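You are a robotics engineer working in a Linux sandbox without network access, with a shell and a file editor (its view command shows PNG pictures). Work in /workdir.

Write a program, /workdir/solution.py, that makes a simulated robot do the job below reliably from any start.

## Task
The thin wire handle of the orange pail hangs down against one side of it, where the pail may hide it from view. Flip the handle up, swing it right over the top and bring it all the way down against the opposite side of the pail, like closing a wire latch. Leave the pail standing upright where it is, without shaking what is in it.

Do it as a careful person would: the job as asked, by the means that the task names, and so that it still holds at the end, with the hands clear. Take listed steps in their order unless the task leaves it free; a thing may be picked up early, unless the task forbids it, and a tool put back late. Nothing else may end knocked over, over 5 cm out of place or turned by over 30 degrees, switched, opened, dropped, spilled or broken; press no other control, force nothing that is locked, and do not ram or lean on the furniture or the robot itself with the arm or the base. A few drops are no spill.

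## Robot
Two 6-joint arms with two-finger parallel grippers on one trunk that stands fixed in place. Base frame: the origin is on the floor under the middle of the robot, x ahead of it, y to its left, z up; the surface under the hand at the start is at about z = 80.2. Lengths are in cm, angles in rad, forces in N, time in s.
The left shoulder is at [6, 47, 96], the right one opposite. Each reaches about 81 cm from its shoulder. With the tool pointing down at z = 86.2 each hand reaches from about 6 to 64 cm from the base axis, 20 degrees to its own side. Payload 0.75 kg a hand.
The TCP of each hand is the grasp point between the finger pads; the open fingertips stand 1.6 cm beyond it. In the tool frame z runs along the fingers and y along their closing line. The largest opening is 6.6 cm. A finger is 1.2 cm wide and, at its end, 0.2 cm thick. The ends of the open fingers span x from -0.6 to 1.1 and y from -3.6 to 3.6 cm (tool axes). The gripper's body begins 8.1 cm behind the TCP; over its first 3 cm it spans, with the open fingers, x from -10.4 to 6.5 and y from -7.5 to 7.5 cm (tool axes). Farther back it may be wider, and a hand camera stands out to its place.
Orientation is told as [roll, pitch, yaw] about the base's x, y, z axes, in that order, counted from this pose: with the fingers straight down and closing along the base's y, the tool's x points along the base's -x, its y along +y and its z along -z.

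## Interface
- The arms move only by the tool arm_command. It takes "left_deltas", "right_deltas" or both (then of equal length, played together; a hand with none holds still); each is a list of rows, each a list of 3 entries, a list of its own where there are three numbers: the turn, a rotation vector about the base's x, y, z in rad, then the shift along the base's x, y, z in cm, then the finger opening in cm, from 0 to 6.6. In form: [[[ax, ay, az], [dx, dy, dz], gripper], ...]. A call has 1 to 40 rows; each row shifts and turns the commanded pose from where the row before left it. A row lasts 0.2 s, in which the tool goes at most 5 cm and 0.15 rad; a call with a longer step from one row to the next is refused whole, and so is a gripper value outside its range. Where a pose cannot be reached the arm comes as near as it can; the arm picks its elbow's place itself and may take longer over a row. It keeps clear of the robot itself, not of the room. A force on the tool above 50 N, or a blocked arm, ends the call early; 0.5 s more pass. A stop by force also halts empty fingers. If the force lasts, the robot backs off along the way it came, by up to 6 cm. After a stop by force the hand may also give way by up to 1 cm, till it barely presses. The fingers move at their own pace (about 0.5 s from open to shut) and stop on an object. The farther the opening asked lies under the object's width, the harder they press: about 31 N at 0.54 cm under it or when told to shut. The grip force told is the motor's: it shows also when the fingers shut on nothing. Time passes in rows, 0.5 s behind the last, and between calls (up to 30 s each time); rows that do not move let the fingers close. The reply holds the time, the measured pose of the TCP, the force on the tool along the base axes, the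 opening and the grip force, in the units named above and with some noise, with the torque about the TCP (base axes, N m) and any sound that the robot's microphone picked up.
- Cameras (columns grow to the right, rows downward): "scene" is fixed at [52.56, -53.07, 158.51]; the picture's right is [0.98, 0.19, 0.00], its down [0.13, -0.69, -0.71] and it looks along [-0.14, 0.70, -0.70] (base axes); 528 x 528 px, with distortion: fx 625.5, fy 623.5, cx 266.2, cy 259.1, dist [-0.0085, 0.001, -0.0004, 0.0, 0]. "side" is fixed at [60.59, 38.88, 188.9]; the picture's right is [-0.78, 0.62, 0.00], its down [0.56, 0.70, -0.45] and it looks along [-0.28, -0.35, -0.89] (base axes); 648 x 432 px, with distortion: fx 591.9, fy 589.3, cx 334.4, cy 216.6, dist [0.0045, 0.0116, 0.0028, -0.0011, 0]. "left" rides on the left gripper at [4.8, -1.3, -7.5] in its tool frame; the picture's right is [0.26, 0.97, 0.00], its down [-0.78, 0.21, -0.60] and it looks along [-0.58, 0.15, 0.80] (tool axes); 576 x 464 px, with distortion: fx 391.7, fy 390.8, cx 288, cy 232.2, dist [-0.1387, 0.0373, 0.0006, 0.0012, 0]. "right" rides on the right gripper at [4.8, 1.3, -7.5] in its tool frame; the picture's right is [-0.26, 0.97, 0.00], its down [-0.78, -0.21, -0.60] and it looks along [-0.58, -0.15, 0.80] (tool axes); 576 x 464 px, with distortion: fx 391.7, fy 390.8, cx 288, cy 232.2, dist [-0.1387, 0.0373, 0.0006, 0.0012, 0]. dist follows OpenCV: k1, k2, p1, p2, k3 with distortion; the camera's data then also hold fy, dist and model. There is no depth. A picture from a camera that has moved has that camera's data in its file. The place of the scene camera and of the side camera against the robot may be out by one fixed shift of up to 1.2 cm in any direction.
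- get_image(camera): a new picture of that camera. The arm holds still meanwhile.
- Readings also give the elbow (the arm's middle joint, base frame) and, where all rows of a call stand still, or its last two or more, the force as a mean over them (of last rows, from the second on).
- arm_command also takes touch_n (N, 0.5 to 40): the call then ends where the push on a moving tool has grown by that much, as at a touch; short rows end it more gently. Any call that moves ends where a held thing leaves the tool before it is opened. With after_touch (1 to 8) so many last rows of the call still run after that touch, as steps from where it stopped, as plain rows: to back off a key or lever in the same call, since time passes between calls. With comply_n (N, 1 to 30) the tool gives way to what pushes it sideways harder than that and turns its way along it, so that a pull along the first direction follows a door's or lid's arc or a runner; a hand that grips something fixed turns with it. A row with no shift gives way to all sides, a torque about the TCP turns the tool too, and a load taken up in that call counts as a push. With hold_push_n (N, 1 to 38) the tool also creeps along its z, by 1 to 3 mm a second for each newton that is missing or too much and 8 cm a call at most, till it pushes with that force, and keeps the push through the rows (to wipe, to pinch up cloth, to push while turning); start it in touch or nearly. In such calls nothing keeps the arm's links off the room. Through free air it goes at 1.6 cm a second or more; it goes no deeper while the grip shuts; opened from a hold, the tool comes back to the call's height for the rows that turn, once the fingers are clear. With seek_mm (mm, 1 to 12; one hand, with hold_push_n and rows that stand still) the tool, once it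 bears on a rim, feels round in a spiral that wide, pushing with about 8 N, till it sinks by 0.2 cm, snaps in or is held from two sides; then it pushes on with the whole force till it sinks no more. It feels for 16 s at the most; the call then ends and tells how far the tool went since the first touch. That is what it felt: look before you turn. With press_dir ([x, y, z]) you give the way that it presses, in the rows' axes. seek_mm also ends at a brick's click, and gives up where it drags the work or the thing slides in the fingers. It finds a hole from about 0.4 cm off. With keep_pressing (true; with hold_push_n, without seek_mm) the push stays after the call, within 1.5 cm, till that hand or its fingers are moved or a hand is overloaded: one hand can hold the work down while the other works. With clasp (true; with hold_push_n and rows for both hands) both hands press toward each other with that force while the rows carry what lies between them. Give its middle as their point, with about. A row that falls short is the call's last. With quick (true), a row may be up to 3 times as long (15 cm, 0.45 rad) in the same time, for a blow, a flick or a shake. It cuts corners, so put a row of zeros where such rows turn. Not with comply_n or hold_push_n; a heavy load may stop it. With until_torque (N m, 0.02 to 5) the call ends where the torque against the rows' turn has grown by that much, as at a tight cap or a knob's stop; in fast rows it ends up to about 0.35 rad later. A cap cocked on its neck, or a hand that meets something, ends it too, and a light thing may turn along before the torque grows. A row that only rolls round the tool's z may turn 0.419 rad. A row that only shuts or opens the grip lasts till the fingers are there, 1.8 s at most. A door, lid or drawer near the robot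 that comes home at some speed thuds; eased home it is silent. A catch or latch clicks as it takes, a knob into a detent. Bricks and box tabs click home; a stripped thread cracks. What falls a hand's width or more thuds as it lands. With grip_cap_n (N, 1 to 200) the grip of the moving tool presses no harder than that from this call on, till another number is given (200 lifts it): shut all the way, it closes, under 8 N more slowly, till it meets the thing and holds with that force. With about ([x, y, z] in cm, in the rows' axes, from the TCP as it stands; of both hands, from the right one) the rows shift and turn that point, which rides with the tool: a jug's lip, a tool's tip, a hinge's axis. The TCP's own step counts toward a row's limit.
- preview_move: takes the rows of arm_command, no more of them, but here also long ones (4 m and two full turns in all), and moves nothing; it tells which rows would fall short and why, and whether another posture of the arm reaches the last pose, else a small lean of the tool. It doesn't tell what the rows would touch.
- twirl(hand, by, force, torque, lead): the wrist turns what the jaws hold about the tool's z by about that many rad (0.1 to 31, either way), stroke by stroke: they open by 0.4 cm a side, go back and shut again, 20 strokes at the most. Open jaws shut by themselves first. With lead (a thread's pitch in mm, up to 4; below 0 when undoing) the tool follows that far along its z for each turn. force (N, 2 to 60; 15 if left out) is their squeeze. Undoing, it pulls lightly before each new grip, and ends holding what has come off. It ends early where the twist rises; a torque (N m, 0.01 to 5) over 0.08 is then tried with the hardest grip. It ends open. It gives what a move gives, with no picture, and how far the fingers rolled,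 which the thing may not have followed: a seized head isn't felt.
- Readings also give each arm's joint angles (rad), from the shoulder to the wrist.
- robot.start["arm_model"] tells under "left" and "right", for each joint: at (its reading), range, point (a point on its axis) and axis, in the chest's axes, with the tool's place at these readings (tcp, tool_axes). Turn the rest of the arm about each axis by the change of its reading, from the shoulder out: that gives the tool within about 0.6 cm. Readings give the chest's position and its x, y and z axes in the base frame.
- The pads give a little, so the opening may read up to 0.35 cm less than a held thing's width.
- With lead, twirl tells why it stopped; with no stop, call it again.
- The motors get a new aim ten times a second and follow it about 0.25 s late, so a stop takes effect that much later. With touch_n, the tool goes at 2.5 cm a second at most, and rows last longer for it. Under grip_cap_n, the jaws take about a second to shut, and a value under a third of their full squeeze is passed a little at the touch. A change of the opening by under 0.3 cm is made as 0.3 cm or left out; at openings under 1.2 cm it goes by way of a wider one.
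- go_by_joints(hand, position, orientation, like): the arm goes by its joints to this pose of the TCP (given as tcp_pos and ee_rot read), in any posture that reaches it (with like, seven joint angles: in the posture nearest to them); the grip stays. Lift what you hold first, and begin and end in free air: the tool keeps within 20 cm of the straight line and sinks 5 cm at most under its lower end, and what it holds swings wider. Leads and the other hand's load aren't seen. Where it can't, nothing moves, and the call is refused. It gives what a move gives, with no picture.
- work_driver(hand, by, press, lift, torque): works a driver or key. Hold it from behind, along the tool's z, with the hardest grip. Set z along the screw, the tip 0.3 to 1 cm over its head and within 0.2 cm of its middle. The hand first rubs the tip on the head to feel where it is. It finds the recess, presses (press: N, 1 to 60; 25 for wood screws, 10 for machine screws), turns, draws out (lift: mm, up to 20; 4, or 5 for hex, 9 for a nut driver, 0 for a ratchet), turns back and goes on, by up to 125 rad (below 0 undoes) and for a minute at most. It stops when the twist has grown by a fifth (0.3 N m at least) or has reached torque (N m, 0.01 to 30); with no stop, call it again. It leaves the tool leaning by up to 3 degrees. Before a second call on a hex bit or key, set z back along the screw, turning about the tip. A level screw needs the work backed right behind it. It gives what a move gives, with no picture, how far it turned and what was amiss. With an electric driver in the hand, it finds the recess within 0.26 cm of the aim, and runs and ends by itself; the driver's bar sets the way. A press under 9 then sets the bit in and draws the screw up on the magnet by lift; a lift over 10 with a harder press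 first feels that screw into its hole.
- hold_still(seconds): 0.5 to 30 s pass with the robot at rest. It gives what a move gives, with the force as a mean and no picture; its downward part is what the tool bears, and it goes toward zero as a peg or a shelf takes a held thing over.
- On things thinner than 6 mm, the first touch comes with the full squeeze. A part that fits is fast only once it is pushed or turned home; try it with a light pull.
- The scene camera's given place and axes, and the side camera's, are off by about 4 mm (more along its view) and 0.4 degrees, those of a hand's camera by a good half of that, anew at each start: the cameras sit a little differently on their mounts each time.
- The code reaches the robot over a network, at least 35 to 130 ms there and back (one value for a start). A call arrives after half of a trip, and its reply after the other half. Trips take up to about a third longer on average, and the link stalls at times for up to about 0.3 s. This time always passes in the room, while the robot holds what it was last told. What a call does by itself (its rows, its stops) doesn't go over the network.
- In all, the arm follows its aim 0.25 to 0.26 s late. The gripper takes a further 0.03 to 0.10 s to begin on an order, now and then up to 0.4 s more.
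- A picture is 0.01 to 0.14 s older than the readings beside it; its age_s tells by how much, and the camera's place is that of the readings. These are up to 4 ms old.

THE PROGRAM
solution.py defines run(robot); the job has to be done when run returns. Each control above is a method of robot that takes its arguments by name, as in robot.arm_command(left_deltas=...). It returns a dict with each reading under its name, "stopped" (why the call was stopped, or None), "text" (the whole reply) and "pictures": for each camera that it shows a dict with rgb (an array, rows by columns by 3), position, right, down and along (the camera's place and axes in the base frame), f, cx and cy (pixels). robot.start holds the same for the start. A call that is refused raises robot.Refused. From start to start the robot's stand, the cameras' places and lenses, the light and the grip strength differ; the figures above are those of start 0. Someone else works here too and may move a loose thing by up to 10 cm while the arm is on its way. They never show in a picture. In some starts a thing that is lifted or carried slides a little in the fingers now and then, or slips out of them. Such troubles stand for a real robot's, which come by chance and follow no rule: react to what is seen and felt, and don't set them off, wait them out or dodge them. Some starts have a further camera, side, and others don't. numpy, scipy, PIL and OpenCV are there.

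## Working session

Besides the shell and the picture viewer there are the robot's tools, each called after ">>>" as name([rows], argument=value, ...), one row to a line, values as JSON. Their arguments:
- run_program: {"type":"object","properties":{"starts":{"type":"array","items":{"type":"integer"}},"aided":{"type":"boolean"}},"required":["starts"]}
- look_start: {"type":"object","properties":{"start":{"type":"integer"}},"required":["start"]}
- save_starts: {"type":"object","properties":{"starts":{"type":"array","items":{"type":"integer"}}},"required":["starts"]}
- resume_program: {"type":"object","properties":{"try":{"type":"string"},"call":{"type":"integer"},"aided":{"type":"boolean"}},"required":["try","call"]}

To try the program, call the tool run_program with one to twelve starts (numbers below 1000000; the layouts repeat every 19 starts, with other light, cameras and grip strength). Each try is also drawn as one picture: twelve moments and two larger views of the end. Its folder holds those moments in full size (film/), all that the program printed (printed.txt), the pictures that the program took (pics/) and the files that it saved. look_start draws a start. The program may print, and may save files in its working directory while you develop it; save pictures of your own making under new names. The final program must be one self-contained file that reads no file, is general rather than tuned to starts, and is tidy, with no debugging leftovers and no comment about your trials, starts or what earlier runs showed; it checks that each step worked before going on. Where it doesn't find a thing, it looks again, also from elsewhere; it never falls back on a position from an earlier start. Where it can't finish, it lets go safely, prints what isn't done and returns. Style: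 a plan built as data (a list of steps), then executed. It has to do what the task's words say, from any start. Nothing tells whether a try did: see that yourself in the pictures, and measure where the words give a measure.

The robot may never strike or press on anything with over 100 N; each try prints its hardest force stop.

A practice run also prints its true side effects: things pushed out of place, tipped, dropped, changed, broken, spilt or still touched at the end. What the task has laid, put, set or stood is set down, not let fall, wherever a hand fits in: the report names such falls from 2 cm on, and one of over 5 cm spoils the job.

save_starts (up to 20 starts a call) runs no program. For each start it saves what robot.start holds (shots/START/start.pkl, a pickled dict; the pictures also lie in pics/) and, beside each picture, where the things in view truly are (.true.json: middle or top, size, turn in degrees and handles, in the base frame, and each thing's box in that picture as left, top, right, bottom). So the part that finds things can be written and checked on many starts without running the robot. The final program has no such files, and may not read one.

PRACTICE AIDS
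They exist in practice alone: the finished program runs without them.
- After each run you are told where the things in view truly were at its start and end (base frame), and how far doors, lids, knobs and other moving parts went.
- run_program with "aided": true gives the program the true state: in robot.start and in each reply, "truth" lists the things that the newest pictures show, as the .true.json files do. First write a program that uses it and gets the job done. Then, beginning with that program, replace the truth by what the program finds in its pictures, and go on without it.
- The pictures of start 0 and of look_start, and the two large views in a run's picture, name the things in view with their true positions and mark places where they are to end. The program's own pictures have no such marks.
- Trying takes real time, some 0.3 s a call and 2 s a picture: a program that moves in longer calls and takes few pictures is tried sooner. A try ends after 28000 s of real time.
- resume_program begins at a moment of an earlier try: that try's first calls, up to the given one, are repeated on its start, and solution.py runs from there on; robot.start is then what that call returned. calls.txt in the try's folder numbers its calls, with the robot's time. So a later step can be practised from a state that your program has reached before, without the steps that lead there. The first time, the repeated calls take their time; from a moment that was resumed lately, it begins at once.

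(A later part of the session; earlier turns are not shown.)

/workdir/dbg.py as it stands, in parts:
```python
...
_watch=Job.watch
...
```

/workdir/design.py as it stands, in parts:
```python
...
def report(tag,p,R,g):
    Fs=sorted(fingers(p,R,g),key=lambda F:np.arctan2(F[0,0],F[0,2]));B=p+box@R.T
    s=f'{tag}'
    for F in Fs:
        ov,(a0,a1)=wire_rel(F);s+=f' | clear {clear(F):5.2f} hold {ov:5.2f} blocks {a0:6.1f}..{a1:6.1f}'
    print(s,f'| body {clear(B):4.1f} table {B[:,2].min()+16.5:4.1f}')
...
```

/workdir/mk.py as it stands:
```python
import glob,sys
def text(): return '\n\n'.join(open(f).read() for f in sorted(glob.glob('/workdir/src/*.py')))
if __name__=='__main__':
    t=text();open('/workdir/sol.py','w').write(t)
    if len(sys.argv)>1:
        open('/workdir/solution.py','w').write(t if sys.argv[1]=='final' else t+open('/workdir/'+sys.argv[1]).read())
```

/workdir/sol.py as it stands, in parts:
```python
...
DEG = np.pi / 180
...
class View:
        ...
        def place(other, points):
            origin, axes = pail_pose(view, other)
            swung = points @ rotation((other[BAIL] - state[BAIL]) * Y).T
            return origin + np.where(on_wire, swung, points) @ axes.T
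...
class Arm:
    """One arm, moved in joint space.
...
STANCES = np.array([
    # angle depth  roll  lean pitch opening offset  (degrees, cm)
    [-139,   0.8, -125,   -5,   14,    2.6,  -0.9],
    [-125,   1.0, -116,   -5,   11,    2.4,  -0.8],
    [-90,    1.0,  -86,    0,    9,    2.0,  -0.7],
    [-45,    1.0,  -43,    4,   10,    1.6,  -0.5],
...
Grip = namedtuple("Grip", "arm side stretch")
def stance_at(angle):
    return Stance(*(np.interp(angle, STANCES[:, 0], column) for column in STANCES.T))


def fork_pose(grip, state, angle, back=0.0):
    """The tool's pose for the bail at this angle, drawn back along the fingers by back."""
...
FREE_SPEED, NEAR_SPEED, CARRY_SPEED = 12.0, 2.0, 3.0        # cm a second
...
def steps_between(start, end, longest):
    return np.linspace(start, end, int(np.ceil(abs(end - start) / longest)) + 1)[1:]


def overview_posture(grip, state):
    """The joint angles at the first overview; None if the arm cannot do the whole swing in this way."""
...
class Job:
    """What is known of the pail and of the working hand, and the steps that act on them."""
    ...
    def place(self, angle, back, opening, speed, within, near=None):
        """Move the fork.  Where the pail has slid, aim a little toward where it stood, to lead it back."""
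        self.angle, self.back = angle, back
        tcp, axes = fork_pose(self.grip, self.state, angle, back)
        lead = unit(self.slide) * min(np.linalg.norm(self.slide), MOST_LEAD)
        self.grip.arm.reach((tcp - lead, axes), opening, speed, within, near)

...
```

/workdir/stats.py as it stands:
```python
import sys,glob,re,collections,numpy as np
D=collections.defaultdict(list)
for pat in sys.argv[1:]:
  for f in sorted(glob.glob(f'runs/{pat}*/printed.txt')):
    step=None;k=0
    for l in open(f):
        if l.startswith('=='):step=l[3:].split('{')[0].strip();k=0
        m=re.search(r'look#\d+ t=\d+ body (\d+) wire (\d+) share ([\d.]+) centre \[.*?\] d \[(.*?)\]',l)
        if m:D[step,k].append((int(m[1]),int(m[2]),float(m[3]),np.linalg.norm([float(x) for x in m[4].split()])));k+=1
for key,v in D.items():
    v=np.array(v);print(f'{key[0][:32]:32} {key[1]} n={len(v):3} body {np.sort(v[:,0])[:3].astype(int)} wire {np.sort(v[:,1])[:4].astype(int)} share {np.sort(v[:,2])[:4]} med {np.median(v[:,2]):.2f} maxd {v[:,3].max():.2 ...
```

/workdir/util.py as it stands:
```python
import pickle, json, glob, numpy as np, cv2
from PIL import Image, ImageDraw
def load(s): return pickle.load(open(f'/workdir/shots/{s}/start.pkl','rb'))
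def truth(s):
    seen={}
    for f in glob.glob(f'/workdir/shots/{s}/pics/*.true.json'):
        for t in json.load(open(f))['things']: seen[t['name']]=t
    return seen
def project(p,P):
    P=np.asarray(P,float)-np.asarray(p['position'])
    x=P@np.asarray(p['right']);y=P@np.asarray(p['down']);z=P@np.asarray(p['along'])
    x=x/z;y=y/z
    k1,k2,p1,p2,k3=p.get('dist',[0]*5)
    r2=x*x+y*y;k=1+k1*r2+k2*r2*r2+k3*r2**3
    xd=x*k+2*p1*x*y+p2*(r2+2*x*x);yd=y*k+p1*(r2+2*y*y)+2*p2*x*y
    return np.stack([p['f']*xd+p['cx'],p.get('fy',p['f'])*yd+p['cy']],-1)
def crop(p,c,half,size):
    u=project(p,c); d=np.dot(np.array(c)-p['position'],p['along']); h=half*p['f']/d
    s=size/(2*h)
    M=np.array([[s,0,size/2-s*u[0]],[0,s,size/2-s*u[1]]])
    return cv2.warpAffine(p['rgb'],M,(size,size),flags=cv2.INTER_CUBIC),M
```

```bash
cd /workdir && for d in runs/022*; do echo $d; grep -h "slide\|Could\|Trace" $d/printed.txt; done; python3 stats.py 022
```

```text
runs/022_start109
         slide [0.12 0.09] true [0.1 0.1] [('scene', 201, 0.73, [0.11, 0.09]), ('side', 141, 0.65, [0.13, 0.09])]
         slide [0.12 0.04] true [0.1 0.1] [('scene', 199, 0.72, [0.12, 0.05]), ('side', 142, 0.65, [0.12, 0.04])]
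         slide [-0.09  0.19] true [-0.1  0.2] [('scene', 203, 0.73, [-0.09, 0.18]), ('side', 143, 0.66, [-0.09, 0.19])]
         slide [-0.31  0.24] true [-0.3  0.3] [('scene', 185, 0.67, [-0.31, 0.25]), ('side', 141, 0.65, [-0.31, 0.24])]
         slide [-0.47  0.4 ] true [-0.5  0.4] [('scene', 176, 0.64, [-0.48, 0.4]), ('side', 139, 0.64, [-0.47, 0.4])]
         slide [-0.36  0.44] true [-0.4  0.4] [('scene', 169, 0.61, [-0.36, 0.44]), ('side', 140, 0.64, [-0.36, 0.43])]
         slide [-0.15  0.51] true [-0.1  0.5] [('scene', 183, 0.66, [-0.15, 0.51]), ('side', 142, 0.65, [-0.15, 0.5])]
         slide [-0.16  0.54] true [-0.1  0.6] [('scene', 186, 0.67, [-0.16, 0.54]), ('side', 142, 0.65, [-0.15, 0.54])]
         slide [-0.16  0.54] true [-0.1  0.6] [('scene', 187, 0.68, [-0.16, 0.54]), ('side', 132, 0.61, [-0.16, 0.54])]
runs/022_start2
         slide [-0.  0.] true [0. 0.] [('scene', 164, 0.58, [-0.0, 0.0]), ('side', 116, 0.69, [0.0, -0.0])]
         slide [-0.  0.] true [0. 0.] [('scene', 165, 0.59, [-0.0, 0.0]), ('side', 116, 0.69, [0.0, 0.0])]
         slide [0. 0.] true [0. 0.] [('scene', 161, 0.57, [0.0, 0.0]), ('side', 114, 0.68, [0.0, -0.0])]
         slide [-0.  0.] true [0. 0.] [('scene', 164, 0.58, [-0.0, 0.0]), ('side', 108, 0.64, [0.0, 0.0])]
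         slide [-0.    0.01] true [0. 0.] [('scene', 165, 0.59, [-0.01, 0.0]), ('side', 116, 0.69, [0.0, 0.01])]
         slide [0.   0.01] true [0. 0.] [('scene', 155, 0.55, [0.01, 0.01]), ('side', 116, 0.69, [0.0, 0.0])]
         slide [0. 0.] true [0. 0.] [('scene', 159, 0.57, [0.0, 0.0]), ('side', 117, 0.7, [0.0, 0.0])]
         slide [0. 0.] true [0. 0.] [('scene', 161, 0.57, [-0.0, 0.0]), ('side', 116, 0.69, [0.0, 0.0])]
         slide [0. 0.] true [0. 0.] [('scene', 164, 0.58, [0.0, 0.0]), ('side', 116, 0.69, [0.0, -0.0])]
runs/022_start203
         slide [-0.16  0.33] true [-0.1  0.3] [('scene', 157, 0.69, [-0.15, 0.33]), ('side', 137, 0.81, [-0.16, 0.33])]
         slide [-0.22  0.42] true [-0.2  0.4] [('scene', 161, 0.71, [-0.22, 0.42]), ('side', 136, 0.8, [-0.22, 0.41])]
         slide [-0.6   0.59] true [-0.6  0.6] [('scene', 154, 0.68, [-0.6, 0.6]), ('side', 135, 0.8, [-0.6, 0.59])]
         slide [-1.02  0.9 ] true [-1.   0.9] [('scene', 157, 0.69, [-1.01, 0.9]), ('side', 131, 0.79, [-1.02, 0.89])]
         slide [-1.11  0.97] true [-1.1  1. ] [('scene', 154, 0.67, [-1.1, 0.97]), ('side', 123, 0.74, [-1.11, 0.96])]
         slide [-0.93  1.13] true [-0.9  1.1] [('scene', 162, 0.71, [-0.92, 1.14]), ('side', 133, 0.79, [-0.94, 1.13])]
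         slide [-0.83  1.28] true [-0.8  1.3] [('scene', 162, 0.71, [-0.82, 1.29]), ('side', 134, 0.8, [-0.83, 1.28])]
         slide [-0.88  1.38] true [-0.8  1.4] [('scene', 160, 0.7, [-0.88, 1.38]), ('side', 133, 0.79, [-0.88, 1.37])]
         slide [-0.92  1.39] true [-0.9  1.4] [('scene', 163, 0.71, [-0.92, 1.4]), ('side', 130, 0.77, [-0.93, 1.38])]
runs/022_start5015
         slide [0.02 0.13] true [0.  0.1] [('scene', 166, 0.58, [0.01, 0.12]), ('side', 94, 0.48, [0.03, 0.14])]
         slide [0.03 0.13] true [0.  0.1] [('scene', 165, 0.58, [0.03, 0.12]), ('side', 92, 0.47, [0.04, 0.14])]
         slide [-0.07  0.16] true [-0.1  0.1] [('scene', 168, 0.59, [-0.08, 0.15]), ('side', 89, 0.45, [-0.07, 0.17])]
         slide [-0.12  0.17] true [-0.1  0.1] [('scene', 167, 0.58, [-0.12, 0.16]), ('side', 89, 0.45, [-0.11, 0.17])]
         slide [-0.12  0.17] true [-0.1  0.1] [('scene', 170, 0.59, [-0.13, 0.16]), ('side', 90, 0.46, [-0.11, 0.17])]
         slide [-0.08  0.18] true [-0.1  0.1] [('scene', 167, 0.58, [-0.09, 0.17]), ('side', 90, 0.46, [-0.08, 0.19])]
         slide [-0.07  0.17] true [-0.1  0.1] [('scene', 163, 0.57, [-0.08, 0.16]), ('side', 95, 0.48, [-0.06, 0.19])]
         slide [-0.07  0.17] true [-0.1  0.1] [('scene', 164, 0.57, [-0.07, 0.16]), ('side', 95, 0.48, [-0.06, 0.19])]
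         slide [-0.08  0.18] true [-0.1  0.1] [('scene', 168, 0.59, [-0.08, 0.16]), ('side', 95, 0.48, [-0.08, 0.19])]
runs/022_start8
         slide [0.   0.01] true [0. 0.] [('scene', 198, 0.7, [0.01, 0.01]), ('side', 120, 1.0, [0.0, 0.0])]
         slide [0. 0.] true [0. 0.] [('scene', 197, 0.7, [0.01, 0.01]), ('side', 120, 1.0, [0.0, 0.0])]
         slide [0. 0.] true [0. 0.] [('scene', 200, 0.71, [0.0, 0.01]), ('side', 117, 0.97, [0.0, 0.0])]
         slide [-0. -0.] true [0. 0.] [('scene', 192, 0.68, [-0.0, -0.0]), ('side', 111, 0.93, [-0.0, -0.0])]
         slide [-0.  0.] true [0. 0.] [('scene', 201, 0.72, [-0.0, -0.0]), ('side', 116, 0.97, [-0.01, 0.0])]
         slide [-0.  0.] true [0. 0.] [('scene', 190, 0.68, [-0.0, 0.0]), ('side', 119, 0.99, [-0.0, 0.0])]
         slide [-0.  0.] true [0. 0.] [('scene', 196, 0.7, [0.0, -0.0]), ('side', 120, 1.0, [-0.0, 0.0])]
         slide [-0.  0.] true [0. 0.] [('scene', 198, 0.7, [-0.0, 0.0]), ('side', 120, 1.0, [-0.0, 0.0])]
         slide [0. 0.] true [0. 0.] [('scene', 199, 0.71, [0.0, 0.0]), ('side', 119, 0.99, [-0.0, 0.0])]
runs/022_start9
         slide [0.04 0.11] true [0.  0.1] [('scene', 162, 0.74, [0.04, 0.11]), ('side', 151, 0.64, [0.03, 0.11])]
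         slide [0.04 0.12] true [0.  0.1] [('scene', 162, 0.74, [0.04, 0.12]), ('side', 153, 0.65, [0.04, 0.11])]
         slide [-0.02  0.13] true [-0.1  0.2] [('scene', 160, 0.73, [-0.01, 0.13]), ('side', 156, 0.67, [-0.03, 0.13])]
         slide [-0.14  0.17] true [-0.2  0.2] [('scene', 161, 0.73, [-0.13, 0.17]), ('side', 156, 0.67, [-0.14, 0.17])]
         slide [-0.17  0.18] true [-0.2  0.2] [('scene', 162, 0.74, [-0.16, 0.18]), ('side', 161, 0.69, [-0.17, 0.18])]
         slide [-0.14  0.18] true [-0.2  0.2] [('scene', 162, 0.74, [-0.13, 0.18]), ('side', 158, 0.68, [-0.14, 0.18])]
         slide [-0.13  0.18] true [-0.2  0.2] [('scene', 162, 0.74, [-0.12, 0.18]), ('side', 155, 0.66, [-0.13, 0.17])]
         slide [-0.13  0.17] true [-0.2  0.2] [('scene', 162, 0.74, [-0.12, 0.18]), ('side', 157, 0.67, [-0.13, 0.17])]
         slide [-0.13  0.18] true [-0.2  0.2] [('scene', 162, 0.74, [-0.12, 0.18]), ('side', 150, 0.64, [-0.13, 0.17])]
move to the wire                 0 n=  6 body [77 80 82] wire [20 21 22 24] share [0.7  0.73 0.73 0.73] med 0.73 maxd 0.95
come nearer                      0 n=  6 body [68 69 74] wire [27 29 31 38] share [0.61 0.63 0.68 0.7 ] med 0.69 maxd 0.18
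rehearse the lift, to learn the  0 n=  6 body [55 56 60] wire [33 33 33 34] share [0.53 0.55 0.57 0.59] med 0.58 maxd 0.26
stop before the wire             0 n=  6 body [61 63 64] wire [23 24 26 30] share [0.58 0.6  0.62 0.62] med 0.62 maxd 0.18
take the wire between the finger 0 n=  6 body [33 33 35] wire [24 25 26 28] share [0.43 0.45 0.45 0.5 ] med 0.47 maxd 0.12
take the wire between the finger 1 n=  6 body [17 17 18] wire [20 23 23 25] share [0.27 0.28 0.29 0.39] med 0.34 maxd 0.08
flip the bail up                 0 n=  6 body [16 21 21] wire [20 21 22 23] share [0.28 0.36 0.36 0.39] med 0.38 maxd 0.23
flip the bail up                 1 n=  6 body [17 24 30] wire [ 6  8 13 17] share [0.4  0.48 0.57 0.6 ] med 0.58 maxd 0.13
swing the bail over the top      0 n=  6 body [27 28 31] wire [4 5 6 7] share [0.62 0.63 0.69 0.7 ] med 0.69 maxd 0.34
swing the bail over the top      1 n=  6 body [37 43 44] wire [ 2 11 11 15] share [0.7  0.75 0.83 0.88] med 0.85 maxd 0.68
swing the bail over the top      2 n=  6 body [65 66 68] wire [15 17 20 20] share [0.75 0.8  0.8  0.84] med 0.82 maxd 0.27
swing the bail over the top      3 n=  6 body [39 39 40] wire [13 14 17 18] share [0.48 0.5  0.51 0.54] med 0.53 maxd 0.35
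bring the bail down              0 n=  6 body [66 81 85] wire [18 21 21 21] share [0.58 0.7  0.71 0.76] med 0.73 maxd 0.56
bring the bail down              1 n=  6 body [68 75 86] wire [27 29 29 30] share [0.67 0.82 0.83 0.86] med 0.84 maxd 0.21
lay the bail against the wall    0 n=  6 body [72 89 93] wire [31 33 33 33] share [0.69 0.87 0.88 0.89] med 0.89 maxd 0.16
draw the fingers out             0 n=  6 body [ 98 100 104] wire [24 25 26 26] share [0.74 0.75 0.76 0.79] med 0.78 maxd 0.21
```

```bash
cd /workdir && cat dbg.py > dbg_creep.py && cat >> dbg_creep.py <<'EOF'

MOST_LEAD=0
def _swing(self,angle):
    for between in steps_between(self.angle, angle, 10 * DEG):
        p0=self.grip.arm.tool[0].copy();s0=self.slide.copy();t0=_rec.time
        self.place(between, 0.0, stance_at(between).opening, CARRY_SPEED, 0.4)
        _watch(self);s1=self.slide.copy();t1=_rec.time
        self.robot.hold_still(seconds=3);_watch(self)
        print(f'STEP {between/DEG:6.1f} true {-_rec.truth["now"]:6.1f} moving {t1-t0:.1f}s',(s1-s0)[:2],'still 3s',(self.slide-s1)[:2],'hand',self.grip.arm.tool[0]-p0,'open',self.grip.arm.opening)
Job.swing=_swing
EOF
python3 mk.py dbg_creep.py
```

```text
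(no output)
```

>>> run_program(starts=[203,109], aided=true)

```text
start 203: the program ran to its end; ended at 232 s after 252 calls; force stops 0; side effects: none; picture: runs/023_start203/film.png
truly, at the start (base frame, cm): wire bail middle [54.5, -1.1, 91.1], turned to -139.0 degrees (shut 139.0, open 0.0); old toothbrush middle [49.1, 58.9, 81.5], turned -5.0 degrees; wire brush middle [57.4, -51.1, 82.7], turned -18.0 degrees
truly, at the end (base frame, cm): wire bail middle [43.4, -0.3, 91.1], turned to 139.0 degrees (shut 139.0, open 0.0); old toothbrush middle [49.1, 58.9, 81.5], turned -5.0 degrees
truly, parts that move: wire bail turns from 139 (shut) to 0 (open) degrees: -139 at the start, -139 to 139 on the way, 139 at the end
 -1.85] | true [48.8 -0.1 97.2] 1.7 -124.3
         slide [-0.37  0.97] true [-0.3  1. ] [('scene', 163, 0.71, [-0.37, 0.97]), ('side', 136, 0.8, [-0.37, 0.96])]
== lay the bail against the wall {'angles': [141]}
STEP -132.5 true -132.9 moving 2.0s [ 0. -0.] still 3s [ 0. -0.] hand [ 0.91 -0.08 -0.77] open 2.44
STEP -141.0 true -139.0 moving 1.6s [-0.  0.] still 3s [ 0. -0.] hand [ 0.93 -0.3  -0.74] open 2.44
   look#241 t=211 body 102 wire 38 share 0.91 centre [48.72 -0.28 96.79] d [0.05 0.04 0.06] yaw,bail,twist [   1.82 -139.18   -1.88    0.67   -1.95] | true [48.8 -0.1 97.2] 1.7 -139.0
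         slide [-0.37  0.96] true [-0.3  1. ] [('scene', 159, 0.7, [-0.37, 0.97]), ('side', 128, 0.75, [-0.37, 0.96])]
== draw the fingers out {}
   look#246 t=215 body 115 wire 28 share 0.82 centre [48.73 -0.22 96.84] d [0.01 0.06 0.05] yaw,bail,twist [   2.22 -138.93   -1.83    0.46   -2.11] | true [48.8 -0.1 97.2] 1.7 -139.0
      reach [0.75]
The bail lies against the opposite side of the pail.
............................................................................................................................................................................................................................................................................................................................................................................................................................................................................................................................................................................................................................................................................................................................................................................................................................................................................................................................................................................................................................................................................................................................................................................................................................................................................................................................................................................................................................................................................................................................................................

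start 109: the program ran to its end; ended at 235 s after 251 calls; force stops 0; side effects: none; picture: runs/023_start109/film.png
truly, at the start (base frame, cm): wire bail middle [63.1, -14.7, 89.5], turned to -139.0 degrees (shut 139.0, open 0.0); vice jaw middle [32.9, 70.2, 86.1], slid to 0.0 (shut 0.0, open 8.0); vice screw bar middle [25.5, 70.8, 83.7], turned to 0.0 degrees (shut 0.0, open 200.0); paint pail middle [57.8, -14.3, 88.6], turned -95.0 degrees
truly, at the end (base frame, cm): wire bail middle [52.2, -12.7, 89.5], turned to 139.0 degrees (shut 139.0, open 0.0); vice jaw middle [32.9, 70.2, 86.1], slid to 0.0 (shut 0.0, open 8.0); vice screw bar middle [25.5, 70.8, 83.7], turned to 0.0 degrees (shut 0.0, open 200.0); paint pail middle [57.5, -13.2, 88.6], turned -95.0 degrees
truly, parts that move: wire bail turns from 139 (shut) to 0 (open) degrees: -139 at the start, -139 to 139 on the way, 139 at the end; vice jaw slides from 0 (shut) to 80 (open) mm: 0 at the start, 0 to 0 on the way, 0 at the end; vice screw bar turns from 0 (shut) to 200 (open) degrees: 0 at the start, 0 to 0 on the way, 0 at the end
.85] | true [ 57.5 -13.2  95.6] -4.6 -124.3
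         slide [-0.27  1.13] true [-0.3  1.1] [('scene', 189, 0.68, [-0.27, 1.13]), ('side', 139, 0.64, [-0.27, 1.13])]
== lay the bail against the wall {'angles': [141]}
STEP -132.5 true -134.8 moving 1.9s [ 0. -0.] still 3s [-0. -0.] hand [ 1.01 -0.11 -1.03] open 2.44
STEP -141.0 true -139.0 moving 1.3s [-0.  0.] still 3s [-0. -0.] hand [ 0.66 -0.12 -0.57] open 2.44
   look#240 t=214 body 92 wire 35 share 0.87 centre [ 58.93 -14.3   96.41] d [-0.08  0.17  0.06] yaw,bail,twist [  -6.32 -139.04    2.21   -1.95   -0.94] | true [ 57.5 -13.2  95.6] -4.6 -139.0
         slide [-0.27  1.13] true [-0.3  1.1] [('scene', 190, 0.69, [-0.27, 1.13]), ('side', 134, 0.61, [-0.27, 1.12])]
== draw the fingers out {}
   look#245 t=218 body 107 wire 27 share 0.79 centre [ 58.97 -14.22  96.42] d [0.04 0.08 0.01] yaw,bail,twist [  -5.75 -139.08    2.17   -2.36   -1.34] | true [ 57.5 -13.2  95.6] -4.6 -139.0
The bail lies against the opposite side of the pail.
.....................................................................................................................................................................................................................................................................................................................................................................................................................................................................................................................................................................................................................................................................................................................................................................................................................................................................................................................................................................................................................................................................................................................................................................................................................................................................................................................................................................................................................................................................................................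.......................................................
```

```bash
cd /workdir && for d in runs/023*; do echo $d; grep -h "STEP\|Could\|Trace\|Error" $d/printed.txt; done
```

```text
runs/023_start109
STEP  130.5 true  131.3 moving 1.4s [0.03 0.04] still 3s [0. 0.] hand [ 0.97 -0.08  0.89] open 2.7
STEP  122.0 true  123.5 moving 1.3s [-0.03  0.15] still 3s [ 0. -0.] hand [0.7  0.11 0.8 ] open 2.41
STEP  113.5 true  115.0 moving 1.9s [-0.06  0.11] still 3s [0. 0.] hand [0.5  0.11 1.09] open 2.41
STEP  105.0 true  106.8 moving 1.6s [-0.07  0.06] still 3s [-0.01  0.01] hand [0.26 0.   1.12] open 2.12
STEP   96.0 true   96.9 moving 1.9s [-0.02  0.05] still 3s [ 0. -0.] hand [0.23 0.07 1.32] open 2.12
STEP   87.0 true   90.8 moving 1.9s [-0.13  0.02] still 3s [-0.  0.] hand [-0.26 -0.08  1.04] open 2.12
STEP   78.0 true   78.6 moving 2.0s [ 0.01 -0.  ] still 3s [ 0. -0.] hand [-0.14  0.04  1.62] open 1.83
STEP   69.0 true   72.4 moving 1.7s [-0.02 -0.03] still 3s [-0. -0.] hand [-0.39 -0.08  0.89] open 1.83
STEP   60.0 true   63.9 moving 1.8s [-0.03  0.  ] still 3s [-0.  0.] hand [-0.6   0.02  1.16] open 1.83
STEP   50.0 true   52.1 moving 2.3s [-0.01  0.12] still 3s [0. 0.] hand [-0.81  0.27  1.3 ] open 1.54
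STEP   40.0 true   43.3 moving 1.8s [-0.12  0.07] still 3s [-0.01  0.  ] hand [-1.09  0.13  0.91] open 1.54
STEP   30.0 true   35.0 moving 1.7s [-0.09  0.01] still 3s [-0.  0.] hand [-1.22  0.03  0.77] open 1.54
STEP   20.7 true   25.4 moving 2.1s [-0.15  0.24] still 3s [-0.  0.] hand [-1.39  0.43  0.54] open 1.54
STEP   11.4 true   17.4 moving 1.8s [-0.02  0.02] still 3s [0. 0.] hand [-1.06  0.03  0.27] open 1.22
STEP    2.1 true    8.9 moving 2.0s [0. 0.] still 3s [-0.  0.] hand [-1.2   0.05  0.02] open 1.22
STEP   -7.1 true    1.8 moving 1.8s [ 0. -0.] still 3s [-0. -0.] hand [-0.88  0.02 -0.14] open 1.22
STEP  -16.4 true  -12.7 moving 1.9s [ 0. -0.] still 3s [-0. -0.] hand [-1.19  0.1  -0.21] open 1.22
STEP  -25.7 true  -21.6 moving 2.0s [ 0. -0.] still 3s [ 0. -0.] hand [-0.97  0.18 -0.29] open 1.54
STEP  -35.0 true  -32.4 moving 2.0s [-0.  0.] still 3s [ 0. -0.] hand [-1.27  0.17 -0.58] open 1.54
STEP  -44.0 true  -41.8 moving 2.1s [ 0. -0.] still 3s [0. 0.] hand [-1.2   0.33 -0.53] open 1.54
STEP  -53.0 true  -52.3 moving 1.8s [0.03 0.  ] still 3s [ 0. -0.] hand [-0.98  0.2  -1.02] open 1.54
STEP  -62.0 true  -60.9 moving 1.8s [0.05 0.03] still 3s [0. 0.] hand [-0.5   0.09 -0.9 ] open 1.83
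STEP  -71.0 true  -69.3 moving 1.8s [-0.    0.01] still 3s [-0. -0.] hand [-0.59  0.18 -1.01] open 1.83
STEP  -80.0 true  -78.7 moving 1.8s [0.01 0.  ] still 3s [-0. -0.] hand [-0.45  0.02 -1.22] open 1.83
STEP  -88.3 true  -87.8 moving 2.0s [0.09 0.03] still 3s [-0. -0.] hand [-0.1  -0.07 -1.34] open 1.83
STEP  -96.7 true  -95.2 moving 1.7s [0.19 0.13] still 3s [-0.  0.] hand [ 0.2   0.06 -0.9 ] open 2.15
STEP -105.0 true -103.6 moving 1.8s [0.04 0.01] still 3s [-0.  0.] hand [ 0.17  0.   -1.23] open 2.15
STEP -114.5 true -115.5 moving 2.1s [0.07 0.05] still 3s [0. 0.] hand [ 0.87  0.19 -1.57] open 2.15
STEP -124.0 true -124.3 moving 1.8s [-0.01 -0.01] still 3s [-0. -0.] hand [ 0.44 -0.08 -1.01] open 2.44
STEP -132.5 true -134.8 moving 1.9s [ 0. -0.] still 3s [-0. -0.] hand [ 1.01 -0.11 -1.03] open 2.44
STEP -141.0 true -139.0 moving 1.3s [-0.  0.] still 3s [-0. -0.] hand [ 0.66 -0.12 -0.57] open 2.44
runs/023_start203
STEP  130.5 true  132.3 moving 1.4s [-0.05  0.21] still 3s [-0.02  0.03] hand [0.79 0.38 0.76] open 2.7
STEP  122.0 true  122.8 moving 1.5s [-0.03  0.09] still 3s [0. 0.] hand [0.84 0.11 1.02] open 2.41
STEP  113.5 true  116.6 moving 1.8s [0.04 0.13] still 3s [0.   0.01] hand [0.66 0.29 0.8 ] open 2.41
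STEP  105.0 true  108.6 moving 2.7s [-0.08  0.01] still 3s [-0.  0.] hand [ 0.37 -0.14  1.04] open 2.12
STEP   96.0 true   99.1 moving 1.8s [-0.14  0.15] still 3s [-0.  0.] hand [0.15 0.14 1.39] open 2.12
STEP   87.0 true   87.7 moving 1.5s [-0.12  0.03] still 3s [-0. -0.] hand [-0.16  0.    1.66] open 2.12
STEP   78.0 true   80.9 moving 1.7s [0.03 0.02] still 3s [-0.  0.] hand [-0.04  0.08  0.77] open 1.83
STEP   69.0 true   71.9 moving 2.0s [-0.07 -0.  ] still 3s [0. 0.] hand [-0.52 -0.07  1.26] open 1.82
STEP   60.0 true   62.1 moving 1.8s [-0.03 -0.  ] still 3s [-0.  0.] hand [-0.67  0.    1.29] open 1.82
STEP   50.0 true   51.7 moving 2.2s [-0.1   0.17] still 3s [-0.01  0.  ] hand [-0.84  0.18  1.1 ] open 1.53
STEP   40.0 true   42.8 moving 1.8s [-0.02 -0.02] still 3s [-0.01 -0.  ] hand [-0.99 -0.07  0.9 ] open 1.53
STEP   30.0 true   33.4 moving 1.8s [-0.03 -0.02] still 3s [-0. -0.] hand [-1.19 -0.13  0.75] open 1.53
STEP   20.7 true   23.2 moving 2.0s [-0.04  0.02] still 3s [-0. -0.] hand [-1.33  0.28  0.42] open 1.53
STEP   11.4 true   13.4 moving 1.7s [-0.01  0.01] still 3s [-0. -0.] hand [-1.27 -0.06  0.25] open 1.23
STEP    2.1 true    6.3 moving 1.7s [ 0. -0.] still 3s [ 0. -0.] hand [-0.95 -0.01  0.19] open 1.23
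STEP   -7.1 true   -2.1 moving 1.9s [-0.  0.] still 3s [0. 0.] hand [-1.11 -0.01 -0.07] open 1.23
STEP  -16.4 true  -15.9 moving 1.8s [-0.  0.] still 3s [ 0. -0.] hand [-1.08 -0.17 -0.14] open 1.23
STEP  -25.7 true  -25.0 moving 2.0s [ 0. -0.] still 3s [0. 0.] hand [-1.12  0.14 -0.4 ] open 1.53
STEP  -35.0 true  -35.0 moving 1.7s [-0.  0.] still 3s [-0. -0.] hand [-1.3  -0.04 -0.61] open 1.53
STEP  -44.0 true  -43.2 moving 2.0s [ 0. -0.] still 3s [-0. -0.] hand [-0.83  0.15 -0.78] open 1.53
STEP  -53.0 true  -53.2 moving 2.7s [ 0.05 -0.  ] still 3s [-0.  0.] hand [-1.04  0.05 -0.93] open 1.53
STEP  -62.0 true  -64.0 moving 1.7s [ 0.02 -0.  ] still 3s [0.01 0.  ] hand [-0.81  0.01 -1.03] open 1.85
STEP  -71.0 true  -71.4 moving 1.7s [0.11 0.04] still 3s [0.01 0.  ] hand [-0.2   0.06 -1.02] open 1.85
STEP  -80.0 true  -81.5 moving 1.9s [0.01 0.  ] still 3s [-0.  0.] hand [-0.54 -0.09 -1.27] open 1.85
STEP  -88.3 true  -87.4 moving 1.9s [0.12 0.04] still 3s [-0. -0.] hand [-0.02 -0.08 -0.93] open 1.85
STEP  -96.7 true  -97.1 moving 1.8s [0.01 0.02] still 3s [0. 0.] hand [-0.02  0.13 -1.26] open 2.15
STEP -105.0 true -104.8 moving 1.7s [-0.02 -0.  ] still 3s [ 0. -0.] hand [ 0.06  0.02 -1.12] open 2.15
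STEP -114.5 true -115.1 moving 1.9s [0.01 0.  ] still 3s [-0.  0.] hand [ 0.51  0.08 -1.37] open 2.15
STEP -124.0 true -124.3 moving 1.7s [-0. -0.] still 3s [-0. -0.] hand [ 0.58  0.11 -1.06] open 2.44
STEP -132.5 true -132.9 moving 2.0s [ 0. -0.] still 3s [ 0. -0.] hand [ 0.91 -0.08 -0.77] open 2.44
STEP -141.0 true -139.0 moving 1.6s [-0.  0.] still 3s [ 0. -0.] hand [ 0.93 -0.3  -0.74] open 2.44
```

```bash
cd /workdir && cat > reach19.py <<'EOF'
import sys,sol,numpy as np
from util import *
from sol import *
def table():
    out=[]
    for s in range(19):
        d=load(s);t=truth(s)['wire bail'];pv=np.array(t['pivot'])
        class R: start=d
        side=1 if pv[1]>0 else -1;arm=Arm(R,'left' if side>0 else 'right');st=np.zeros(8);st[:3]=pv;st[3]=np.arctan2(t['axis'][0],-t['axis'][1])
        out.append(next((k for k in range(0,31,5) if overview_posture(Grip(arm,side,k*DEG),st) is not None),None))
    return out
if __name__=='__main__':
    print(table())
    for p in([12,7,0,0,0,0,0,0,6,12],[10,5,-3,-3,0,0,-3,-3,4,10]):
        sol.STANCES[:,4]=np.array(p)*DEG;print(p,table())
EOF
python3 mk.py; python3 reach19.py; cat dbg.py > dbg_p.py; echo "
STANCES[:,4]=np.array([10,5,0,0,0,0,0,0,4,10])*DEG" >> dbg_p.py; python3 mk.py dbg_p.py; python3 - <<'EOF'
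from design import *
import sol
sol.STANCES[:,4]=np.array([10,5,0,0,0,0,0,0,4,10])*DEG
st=np.zeros(8)
for th in [139,133,125,115,103,90,78,65,50,0,-45,-60,-75,-90,-103,-115,-125,-133,-139]:
    report(f'{th:4d}',*fork_pose(Grip(None,-1,0),st,th*DEG),stance_at(th*DEG).opening)
EOF
```

```text
[0, 0, 0, 0, 0, 0, 10, 0, 0, 0, 0, 0, 0, 0, 0, 0, 0, 0, 0]
[12, 7, 0, 0, 0, 0, 0, 0, 6, 12] [0, 0, 0, 0, 0, 0, 10, 0, 0, 0, 0, 0, 0, 0, 0, 0, 0, 0, 0]
[10, 5, -3, -3, 0, 0, -3, -3, 4, 10] [0, 0, 0, 0, 0, 0, 10, 0, 0, 0, 0, 0, 0, 0, 0, 0, 0, 0, 0]
 139 | clear  0.98 hold  1.42 blocks  115.2.. 129.5 | clear  0.78 hold  0.69 blocks  139.9.. 150.9 | body  4.9 table  4.5
 133 | clear  1.27 hold  1.37 blocks  109.7.. 122.9 | clear  0.99 hold  0.84 blocks  134.1.. 145.4 | body  4.9 table  4.6
 125 | clear  1.61 hold  1.31 blocks  102.5.. 114.5 | clear  1.27 hold  1.03 blocks  126.3.. 138.4 | body  4.9 table  4.9
 115 | clear  1.45 hold  1.26 blocks   93.1.. 104.2 | clear  1.71 hold  1.06 blocks  116.3.. 127.9 | body  4.9 table  6.1
 103 | clear  1.49 hold  1.20 blocks   81.3..  92.5 | clear  2.00 hold  1.09 blocks  104.3.. 115.7 | body  4.9 table  7.8
  90 | clear  1.38 hold  1.15 blocks   69.2..  80.6 | clear  1.60 hold  1.12 blocks   91.2.. 102.2 | body  4.9 table  9.4
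  78 | clear  1.07 hold  1.22 blocks   57.0..  69.3 | clear  1.54 hold  1.10 blocks   79.1..  89.1 | body  5.0 table 10.7
  65 | clear  1.91 hold  1.29 blocks   43.7..  56.9 | clear  1.15 hold  1.10 blocks   66.0..  75.2 | body  5.2 table 12.4
  50 | clear  3.09 hold  1.35 blocks   29.3..  42.8 | clear  1.98 hold  1.10 blocks   50.8..  59.7 | body  5.5 table 13.3
   0 | clear  4.60 hold  1.20 blocks  -13.0..  -2.7 | clear  4.65 hold  0.99 blocks    3.2..  10.5 | body  7.2 table 13.9
 -45 | clear  2.36 hold  1.13 blocks  -54.6.. -45.6 | clear  3.57 hold  1.03 blocks  -37.5.. -29.2 | body  7.6 table 13.5
 -60 | clear  1.21 hold  1.12 blocks  -69.5.. -60.6 | clear  2.45 hold  1.06 blocks  -51.6.. -43.1 | body  7.6 table 13.1
 -75 | clear  1.29 hold  1.11 blocks  -84.5.. -75.6 | clear  1.22 hold  1.08 blocks  -65.7.. -57.1 | body  7.4 table 11.1
 -90 | clear  1.50 hold  1.10 blocks  -99.6.. -90.5 | clear  1.31 hold  1.09 blocks  -79.8.. -71.1 | body  7.3 table  9.5
-103 | clear  1.83 hold  1.08 blocks -112.9..-103.7 | clear  1.48 hold  1.15 blocks  -92.0.. -82.7 | body  6.9 table  7.9
-115 | clear  1.66 hold  1.06 blocks -125.3..-115.8 | clear  1.46 hold  1.20 blocks -103.2.. -93.3 | body  6.5 table  6.3
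-125 | clear  1.26 hold  1.05 blocks -135.6..-125.9 | clear  1.74 hold  1.21 blocks -112.5..-102.1 | body  6.2 table  5.2
-133 | clear  0.98 hold  0.93 blocks -143.2..-133.7 | clear  1.49 hold  1.23 blocks -119.6..-108.4 | body  5.9 table  4.9
-139 | clear  0.75 hold  0.83 blocks -148.7..-139.5 | clear  1.27 hold  1.24 blocks -124.8..-113.6 | body  5.7 table  4.8
```

>>> run_program(starts=[203,109], aided=true)

```text
start 203: the program ran to its end; ended at 108 s after 95 calls; force stops 0; side effects: none; picture: runs/024_start203/film.png
truly, at the start (base frame, cm): wire bail middle [54.5, -1.1, 91.1], turned to -139.0 degrees (shut 139.0, open 0.0); old toothbrush middle [49.1, 58.9, 81.5], turned -5.0 degrees; wire brush middle [57.4, -51.1, 82.7], turned -18.0 degrees
truly, at the end (base frame, cm): wire bail middle [42.9, -0.1, 91.1], turned to 139.0 degrees (shut 139.0, open 0.0); old toothbrush middle [49.1, 58.9, 81.5], turned -5.0 degrees; wire brush middle [57.4, -51.1, 82.7], turned -18.0 degrees
truly, parts that move: wire bail turns from 139 (shut) to 0 (open) degrees: -139 at the start, -139 to 139 on the way, 139 at the end
.5] [('scene', 158, 0.69, [-0.57, 0.51]), ('side', 135, 0.8, [-0.58, 0.51])]
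   look#79 t=84 body 72 wire 25 share 0.86 centre [48.3  -0.73 96.66] d [-0.27  0.05 -0.  ] yaw,bail,twist [  -3.37 -128.3    -2.26    1.05   -0.72] | true [48.3 -0.5 97.2] -3.4 -128.7
         slide [-0.84  0.59] true [-0.8  0.6] [('scene', 159, 0.7, [-0.84, 0.6]), ('side', 130, 0.78, [-0.84, 0.58])]
== lay the bail against the wall {'angles': [141]}
   look#84 t=87 body 80 wire 21 share 0.89 centre [48.25 -0.76 96.71] d [-0.05 -0.03  0.05] yaw,bail,twist [  -4.66 -138.81   -2.23    0.99   -0.75] | true [48.2 -0.5 97.2] -4.0 -139.0
         slide [-0.92  0.59] true [-0.9  0.6] [('scene', 163, 0.71, [-0.91, 0.59]), ('side', 129, 0.78, [-0.92, 0.58])]
== draw the fingers out {}
   look#89 t=92 body 104 wire 24 share 0.79 centre [48.28 -0.72 96.72] d [0.02 0.04 0.01] yaw,bail,twist [  -4.29 -138.86   -2.16    0.89   -1.15] | true [48.2 -0.5 97.2] -4.0 -139.0
The bail lies against the opposite side of the pail.
......................................................................................................................................................................................................................................................................................................................................................................................................................................................................................................................................................................................................................................................................................................................................................................................................................................................................................................................................................................................................................................................................................................................................................................................................................................................................................................................................................................................................................................................................................................................................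......................

start 109: the program ran to its end; ended at 110 s after 95 calls; force stops 0; side effects: none; picture: runs/024_start109/film.png
truly, at the start (base frame, cm): wire bail middle [63.1, -14.7, 89.5], turned to -139.0 degrees (shut 139.0, open 0.0); vice jaw middle [32.9, 70.2, 86.1], slid to 0.0 (shut 0.0, open 8.0); vice screw bar middle [25.5, 70.8, 83.7], turned to 0.0 degrees (shut 0.0, open 200.0); paint pail middle [57.8, -14.3, 88.6], turned -95.0 degrees
truly, at the end (base frame, cm): wire bail middle [52.4, -13.8, 89.5], turned to 139.0 degrees (shut 139.0, open 0.0); vice jaw middle [32.9, 70.2, 86.1], slid to 0.0 (shut 0.0, open 8.0); vice screw bar middle [25.5, 70.8, 83.7], turned to 0.0 degrees (shut 0.0, open 200.0); paint pail middle [57.7, -14.2, 88.6], turned -94.0 degrees
truly, parts that move: wire bail turns from 139 (shut) to 0 (open) degrees: -139 at the start, -139 to 139 on the way, 139 at the end; vice jaw slides from 0 (shut) to 80 (open) mm: 0 at the start, 0 to 0 on the way, 0 at the end; vice screw bar turns from 0 (shut) to 200 (open) degrees: 0 at the start, 0 to 0 on the way, 0 at the end
, [-0.14, 0.12]), ('side', 144, 0.66, [-0.14, 0.12])]
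   look#79 t=85 body 74 wire 25 share 0.86 centre [ 59.07 -15.45  96.33] d [-0.02  0.12  0.05] yaw,bail,twist [  -5.73 -126.36    1.95   -2.     -1.85] | true [ 57.7 -14.2  95.6] -4.6 -126.4
         slide [-0.12  0.11] true [-0.1  0.1] [('scene', 189, 0.68, [-0.13, 0.11]), ('side', 144, 0.66, [-0.12, 0.11])]
== lay the bail against the wall {'angles': [141]}
   look#84 t=89 body 76 wire 31 share 0.84 centre [ 58.96 -15.3   96.37] d [-0.11  0.15  0.05] yaw,bail,twist [  -5.35 -139.02    2.1    -2.02   -1.87] | true [ 57.7 -14.2  95.6] -4.6 -139.0
         slide [-0.13  0.11] true [-0.1  0.1] [('scene', 188, 0.68, [-0.13, 0.11]), ('side', 139, 0.64, [-0.12, 0.11])]
== draw the fingers out {}
   look#89 t=93 body 102 wire 25 share 0.77 centre [ 58.95 -15.26  96.37] d [-0.    0.04 -0.01] yaw,bail,twist [  -4.93 -138.97    2.11   -2.5    -1.9 ] | true [ 57.7 -14.2  95.6] -4.6 -139.0
The bail lies against the opposite side of the pail.
...............................................................................................................................................................................................................................................................................................................................................................................................................................................................................................................................................................................................................................................................................................................................................................................................................................................................................................................................................................................................................................................................................................................................................................................................................................................................................................................................................................................................................................................................................................................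.............................................
```

```bash
cd /workdir && for d in runs/024*; do echo $d; grep -h "slide\|Could\|Trace\|Error" $d/printed.txt | cut -c1-50; done; python3 stats.py 024
```

```text
runs/024_start109
         slide [ 0.13 -0.02] true [0.1 0. ] [('sce
         slide [ 0.18 -0.05] true [0.2 0. ] [('sce
         slide [-0.11  0.13] true [-0.1  0.1] [('s
         slide [-0.29  0.16] true [-0.3  0.2] [('s
         slide [-0.3   0.17] true [-0.3  0.2] [('s
         slide [-0.24  0.15] true [-0.2  0.2] [('s
         slide [-0.14  0.12] true [-0.1  0.1] [('s
         slide [-0.12  0.11] true [-0.1  0.1] [('s
         slide [-0.13  0.11] true [-0.1  0.1] [('s
runs/024_start203
         slide [-0.13  0.28] true [-0.1  0.3] [('s
         slide [-0.11  0.27] true [-0.1  0.3] [('s
         slide [-0.37  0.33] true [-0.3  0.3] [('s
         slide [-0.76  0.53] true [-0.7  0.5] [('s
         slide [-0.76  0.54] true [-0.7  0.5] [('s
         slide [-0.54  0.54] true [-0.5  0.5] [('s
         slide [-0.58  0.51] true [-0.5  0.5] [('s
         slide [-0.84  0.59] true [-0.8  0.6] [('s
         slide [-0.92  0.59] true [-0.9  0.6] [('s
move to the wire                 0 n=  2 body [85 91] wire [19 25] share [0.79 0.81] med 0.80 maxd 0.41
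come nearer                      0 n=  2 body [70 76] wire [31 34] share [0.67 0.74] med 0.71 maxd 0.14
rehearse the lift, to learn the  0 n=  2 body [58 59] wire [35 35] share [0.61 0.63] med 0.62 maxd 0.26
stop before the wire             0 n=  2 body [65 66] wire [34 35] share [0.66 0.66] med 0.66 maxd 0.14
take the wire between the finger 0 n=  2 body [34 35] wire [31 32] share [0.51 0.51] med 0.51 maxd 0.07
take the wire between the finger 1 n=  2 body [29 29] wire [25 29] share [0.48 0.51] med 0.49 maxd 0.04
flip the bail up                 0 n=  2 body [28 29] wire [33 36] share [0.55 0.55] med 0.55 maxd 0.16
flip the bail up                 1 n=  2 body [20 20] wire [28 30] share [0.5  0.54] med 0.52 maxd 0.05
swing the bail over the top      0 n=  2 body [0 0] wire [ 5 23] share [0. 0.] med 0.00 maxd 0.06
swing the bail over the top      1 n=  2 body [12 29] wire [5 8] share [0.25 0.69] med 0.47 maxd 0.35
swing the bail over the top      2 n=  2 body [51 57] wire [ 8 21] share [0.76 0.86] med 0.81 maxd 0.60
swing the bail over the top      3 n=  2 body [39 43] wire [16 18] share [0.54 0.55] med 0.55 maxd 0.36
bring the bail down              0 n=  2 body [60 61] wire [14 24] share [0.73 0.74] med 0.73 maxd 0.23
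bring the bail down              1 n=  2 body [72 74] wire [25 25] share [0.86 0.86] med 0.86 maxd 0.27
lay the bail against the wall    0 n=  2 body [76 80] wire [21 31] share [0.84 0.89] med 0.86 maxd 0.19
draw the fingers out             0 n=  2 body [102 104] wire [24 25] share [0.77 0.79] med 0.78 maxd 0.05
```

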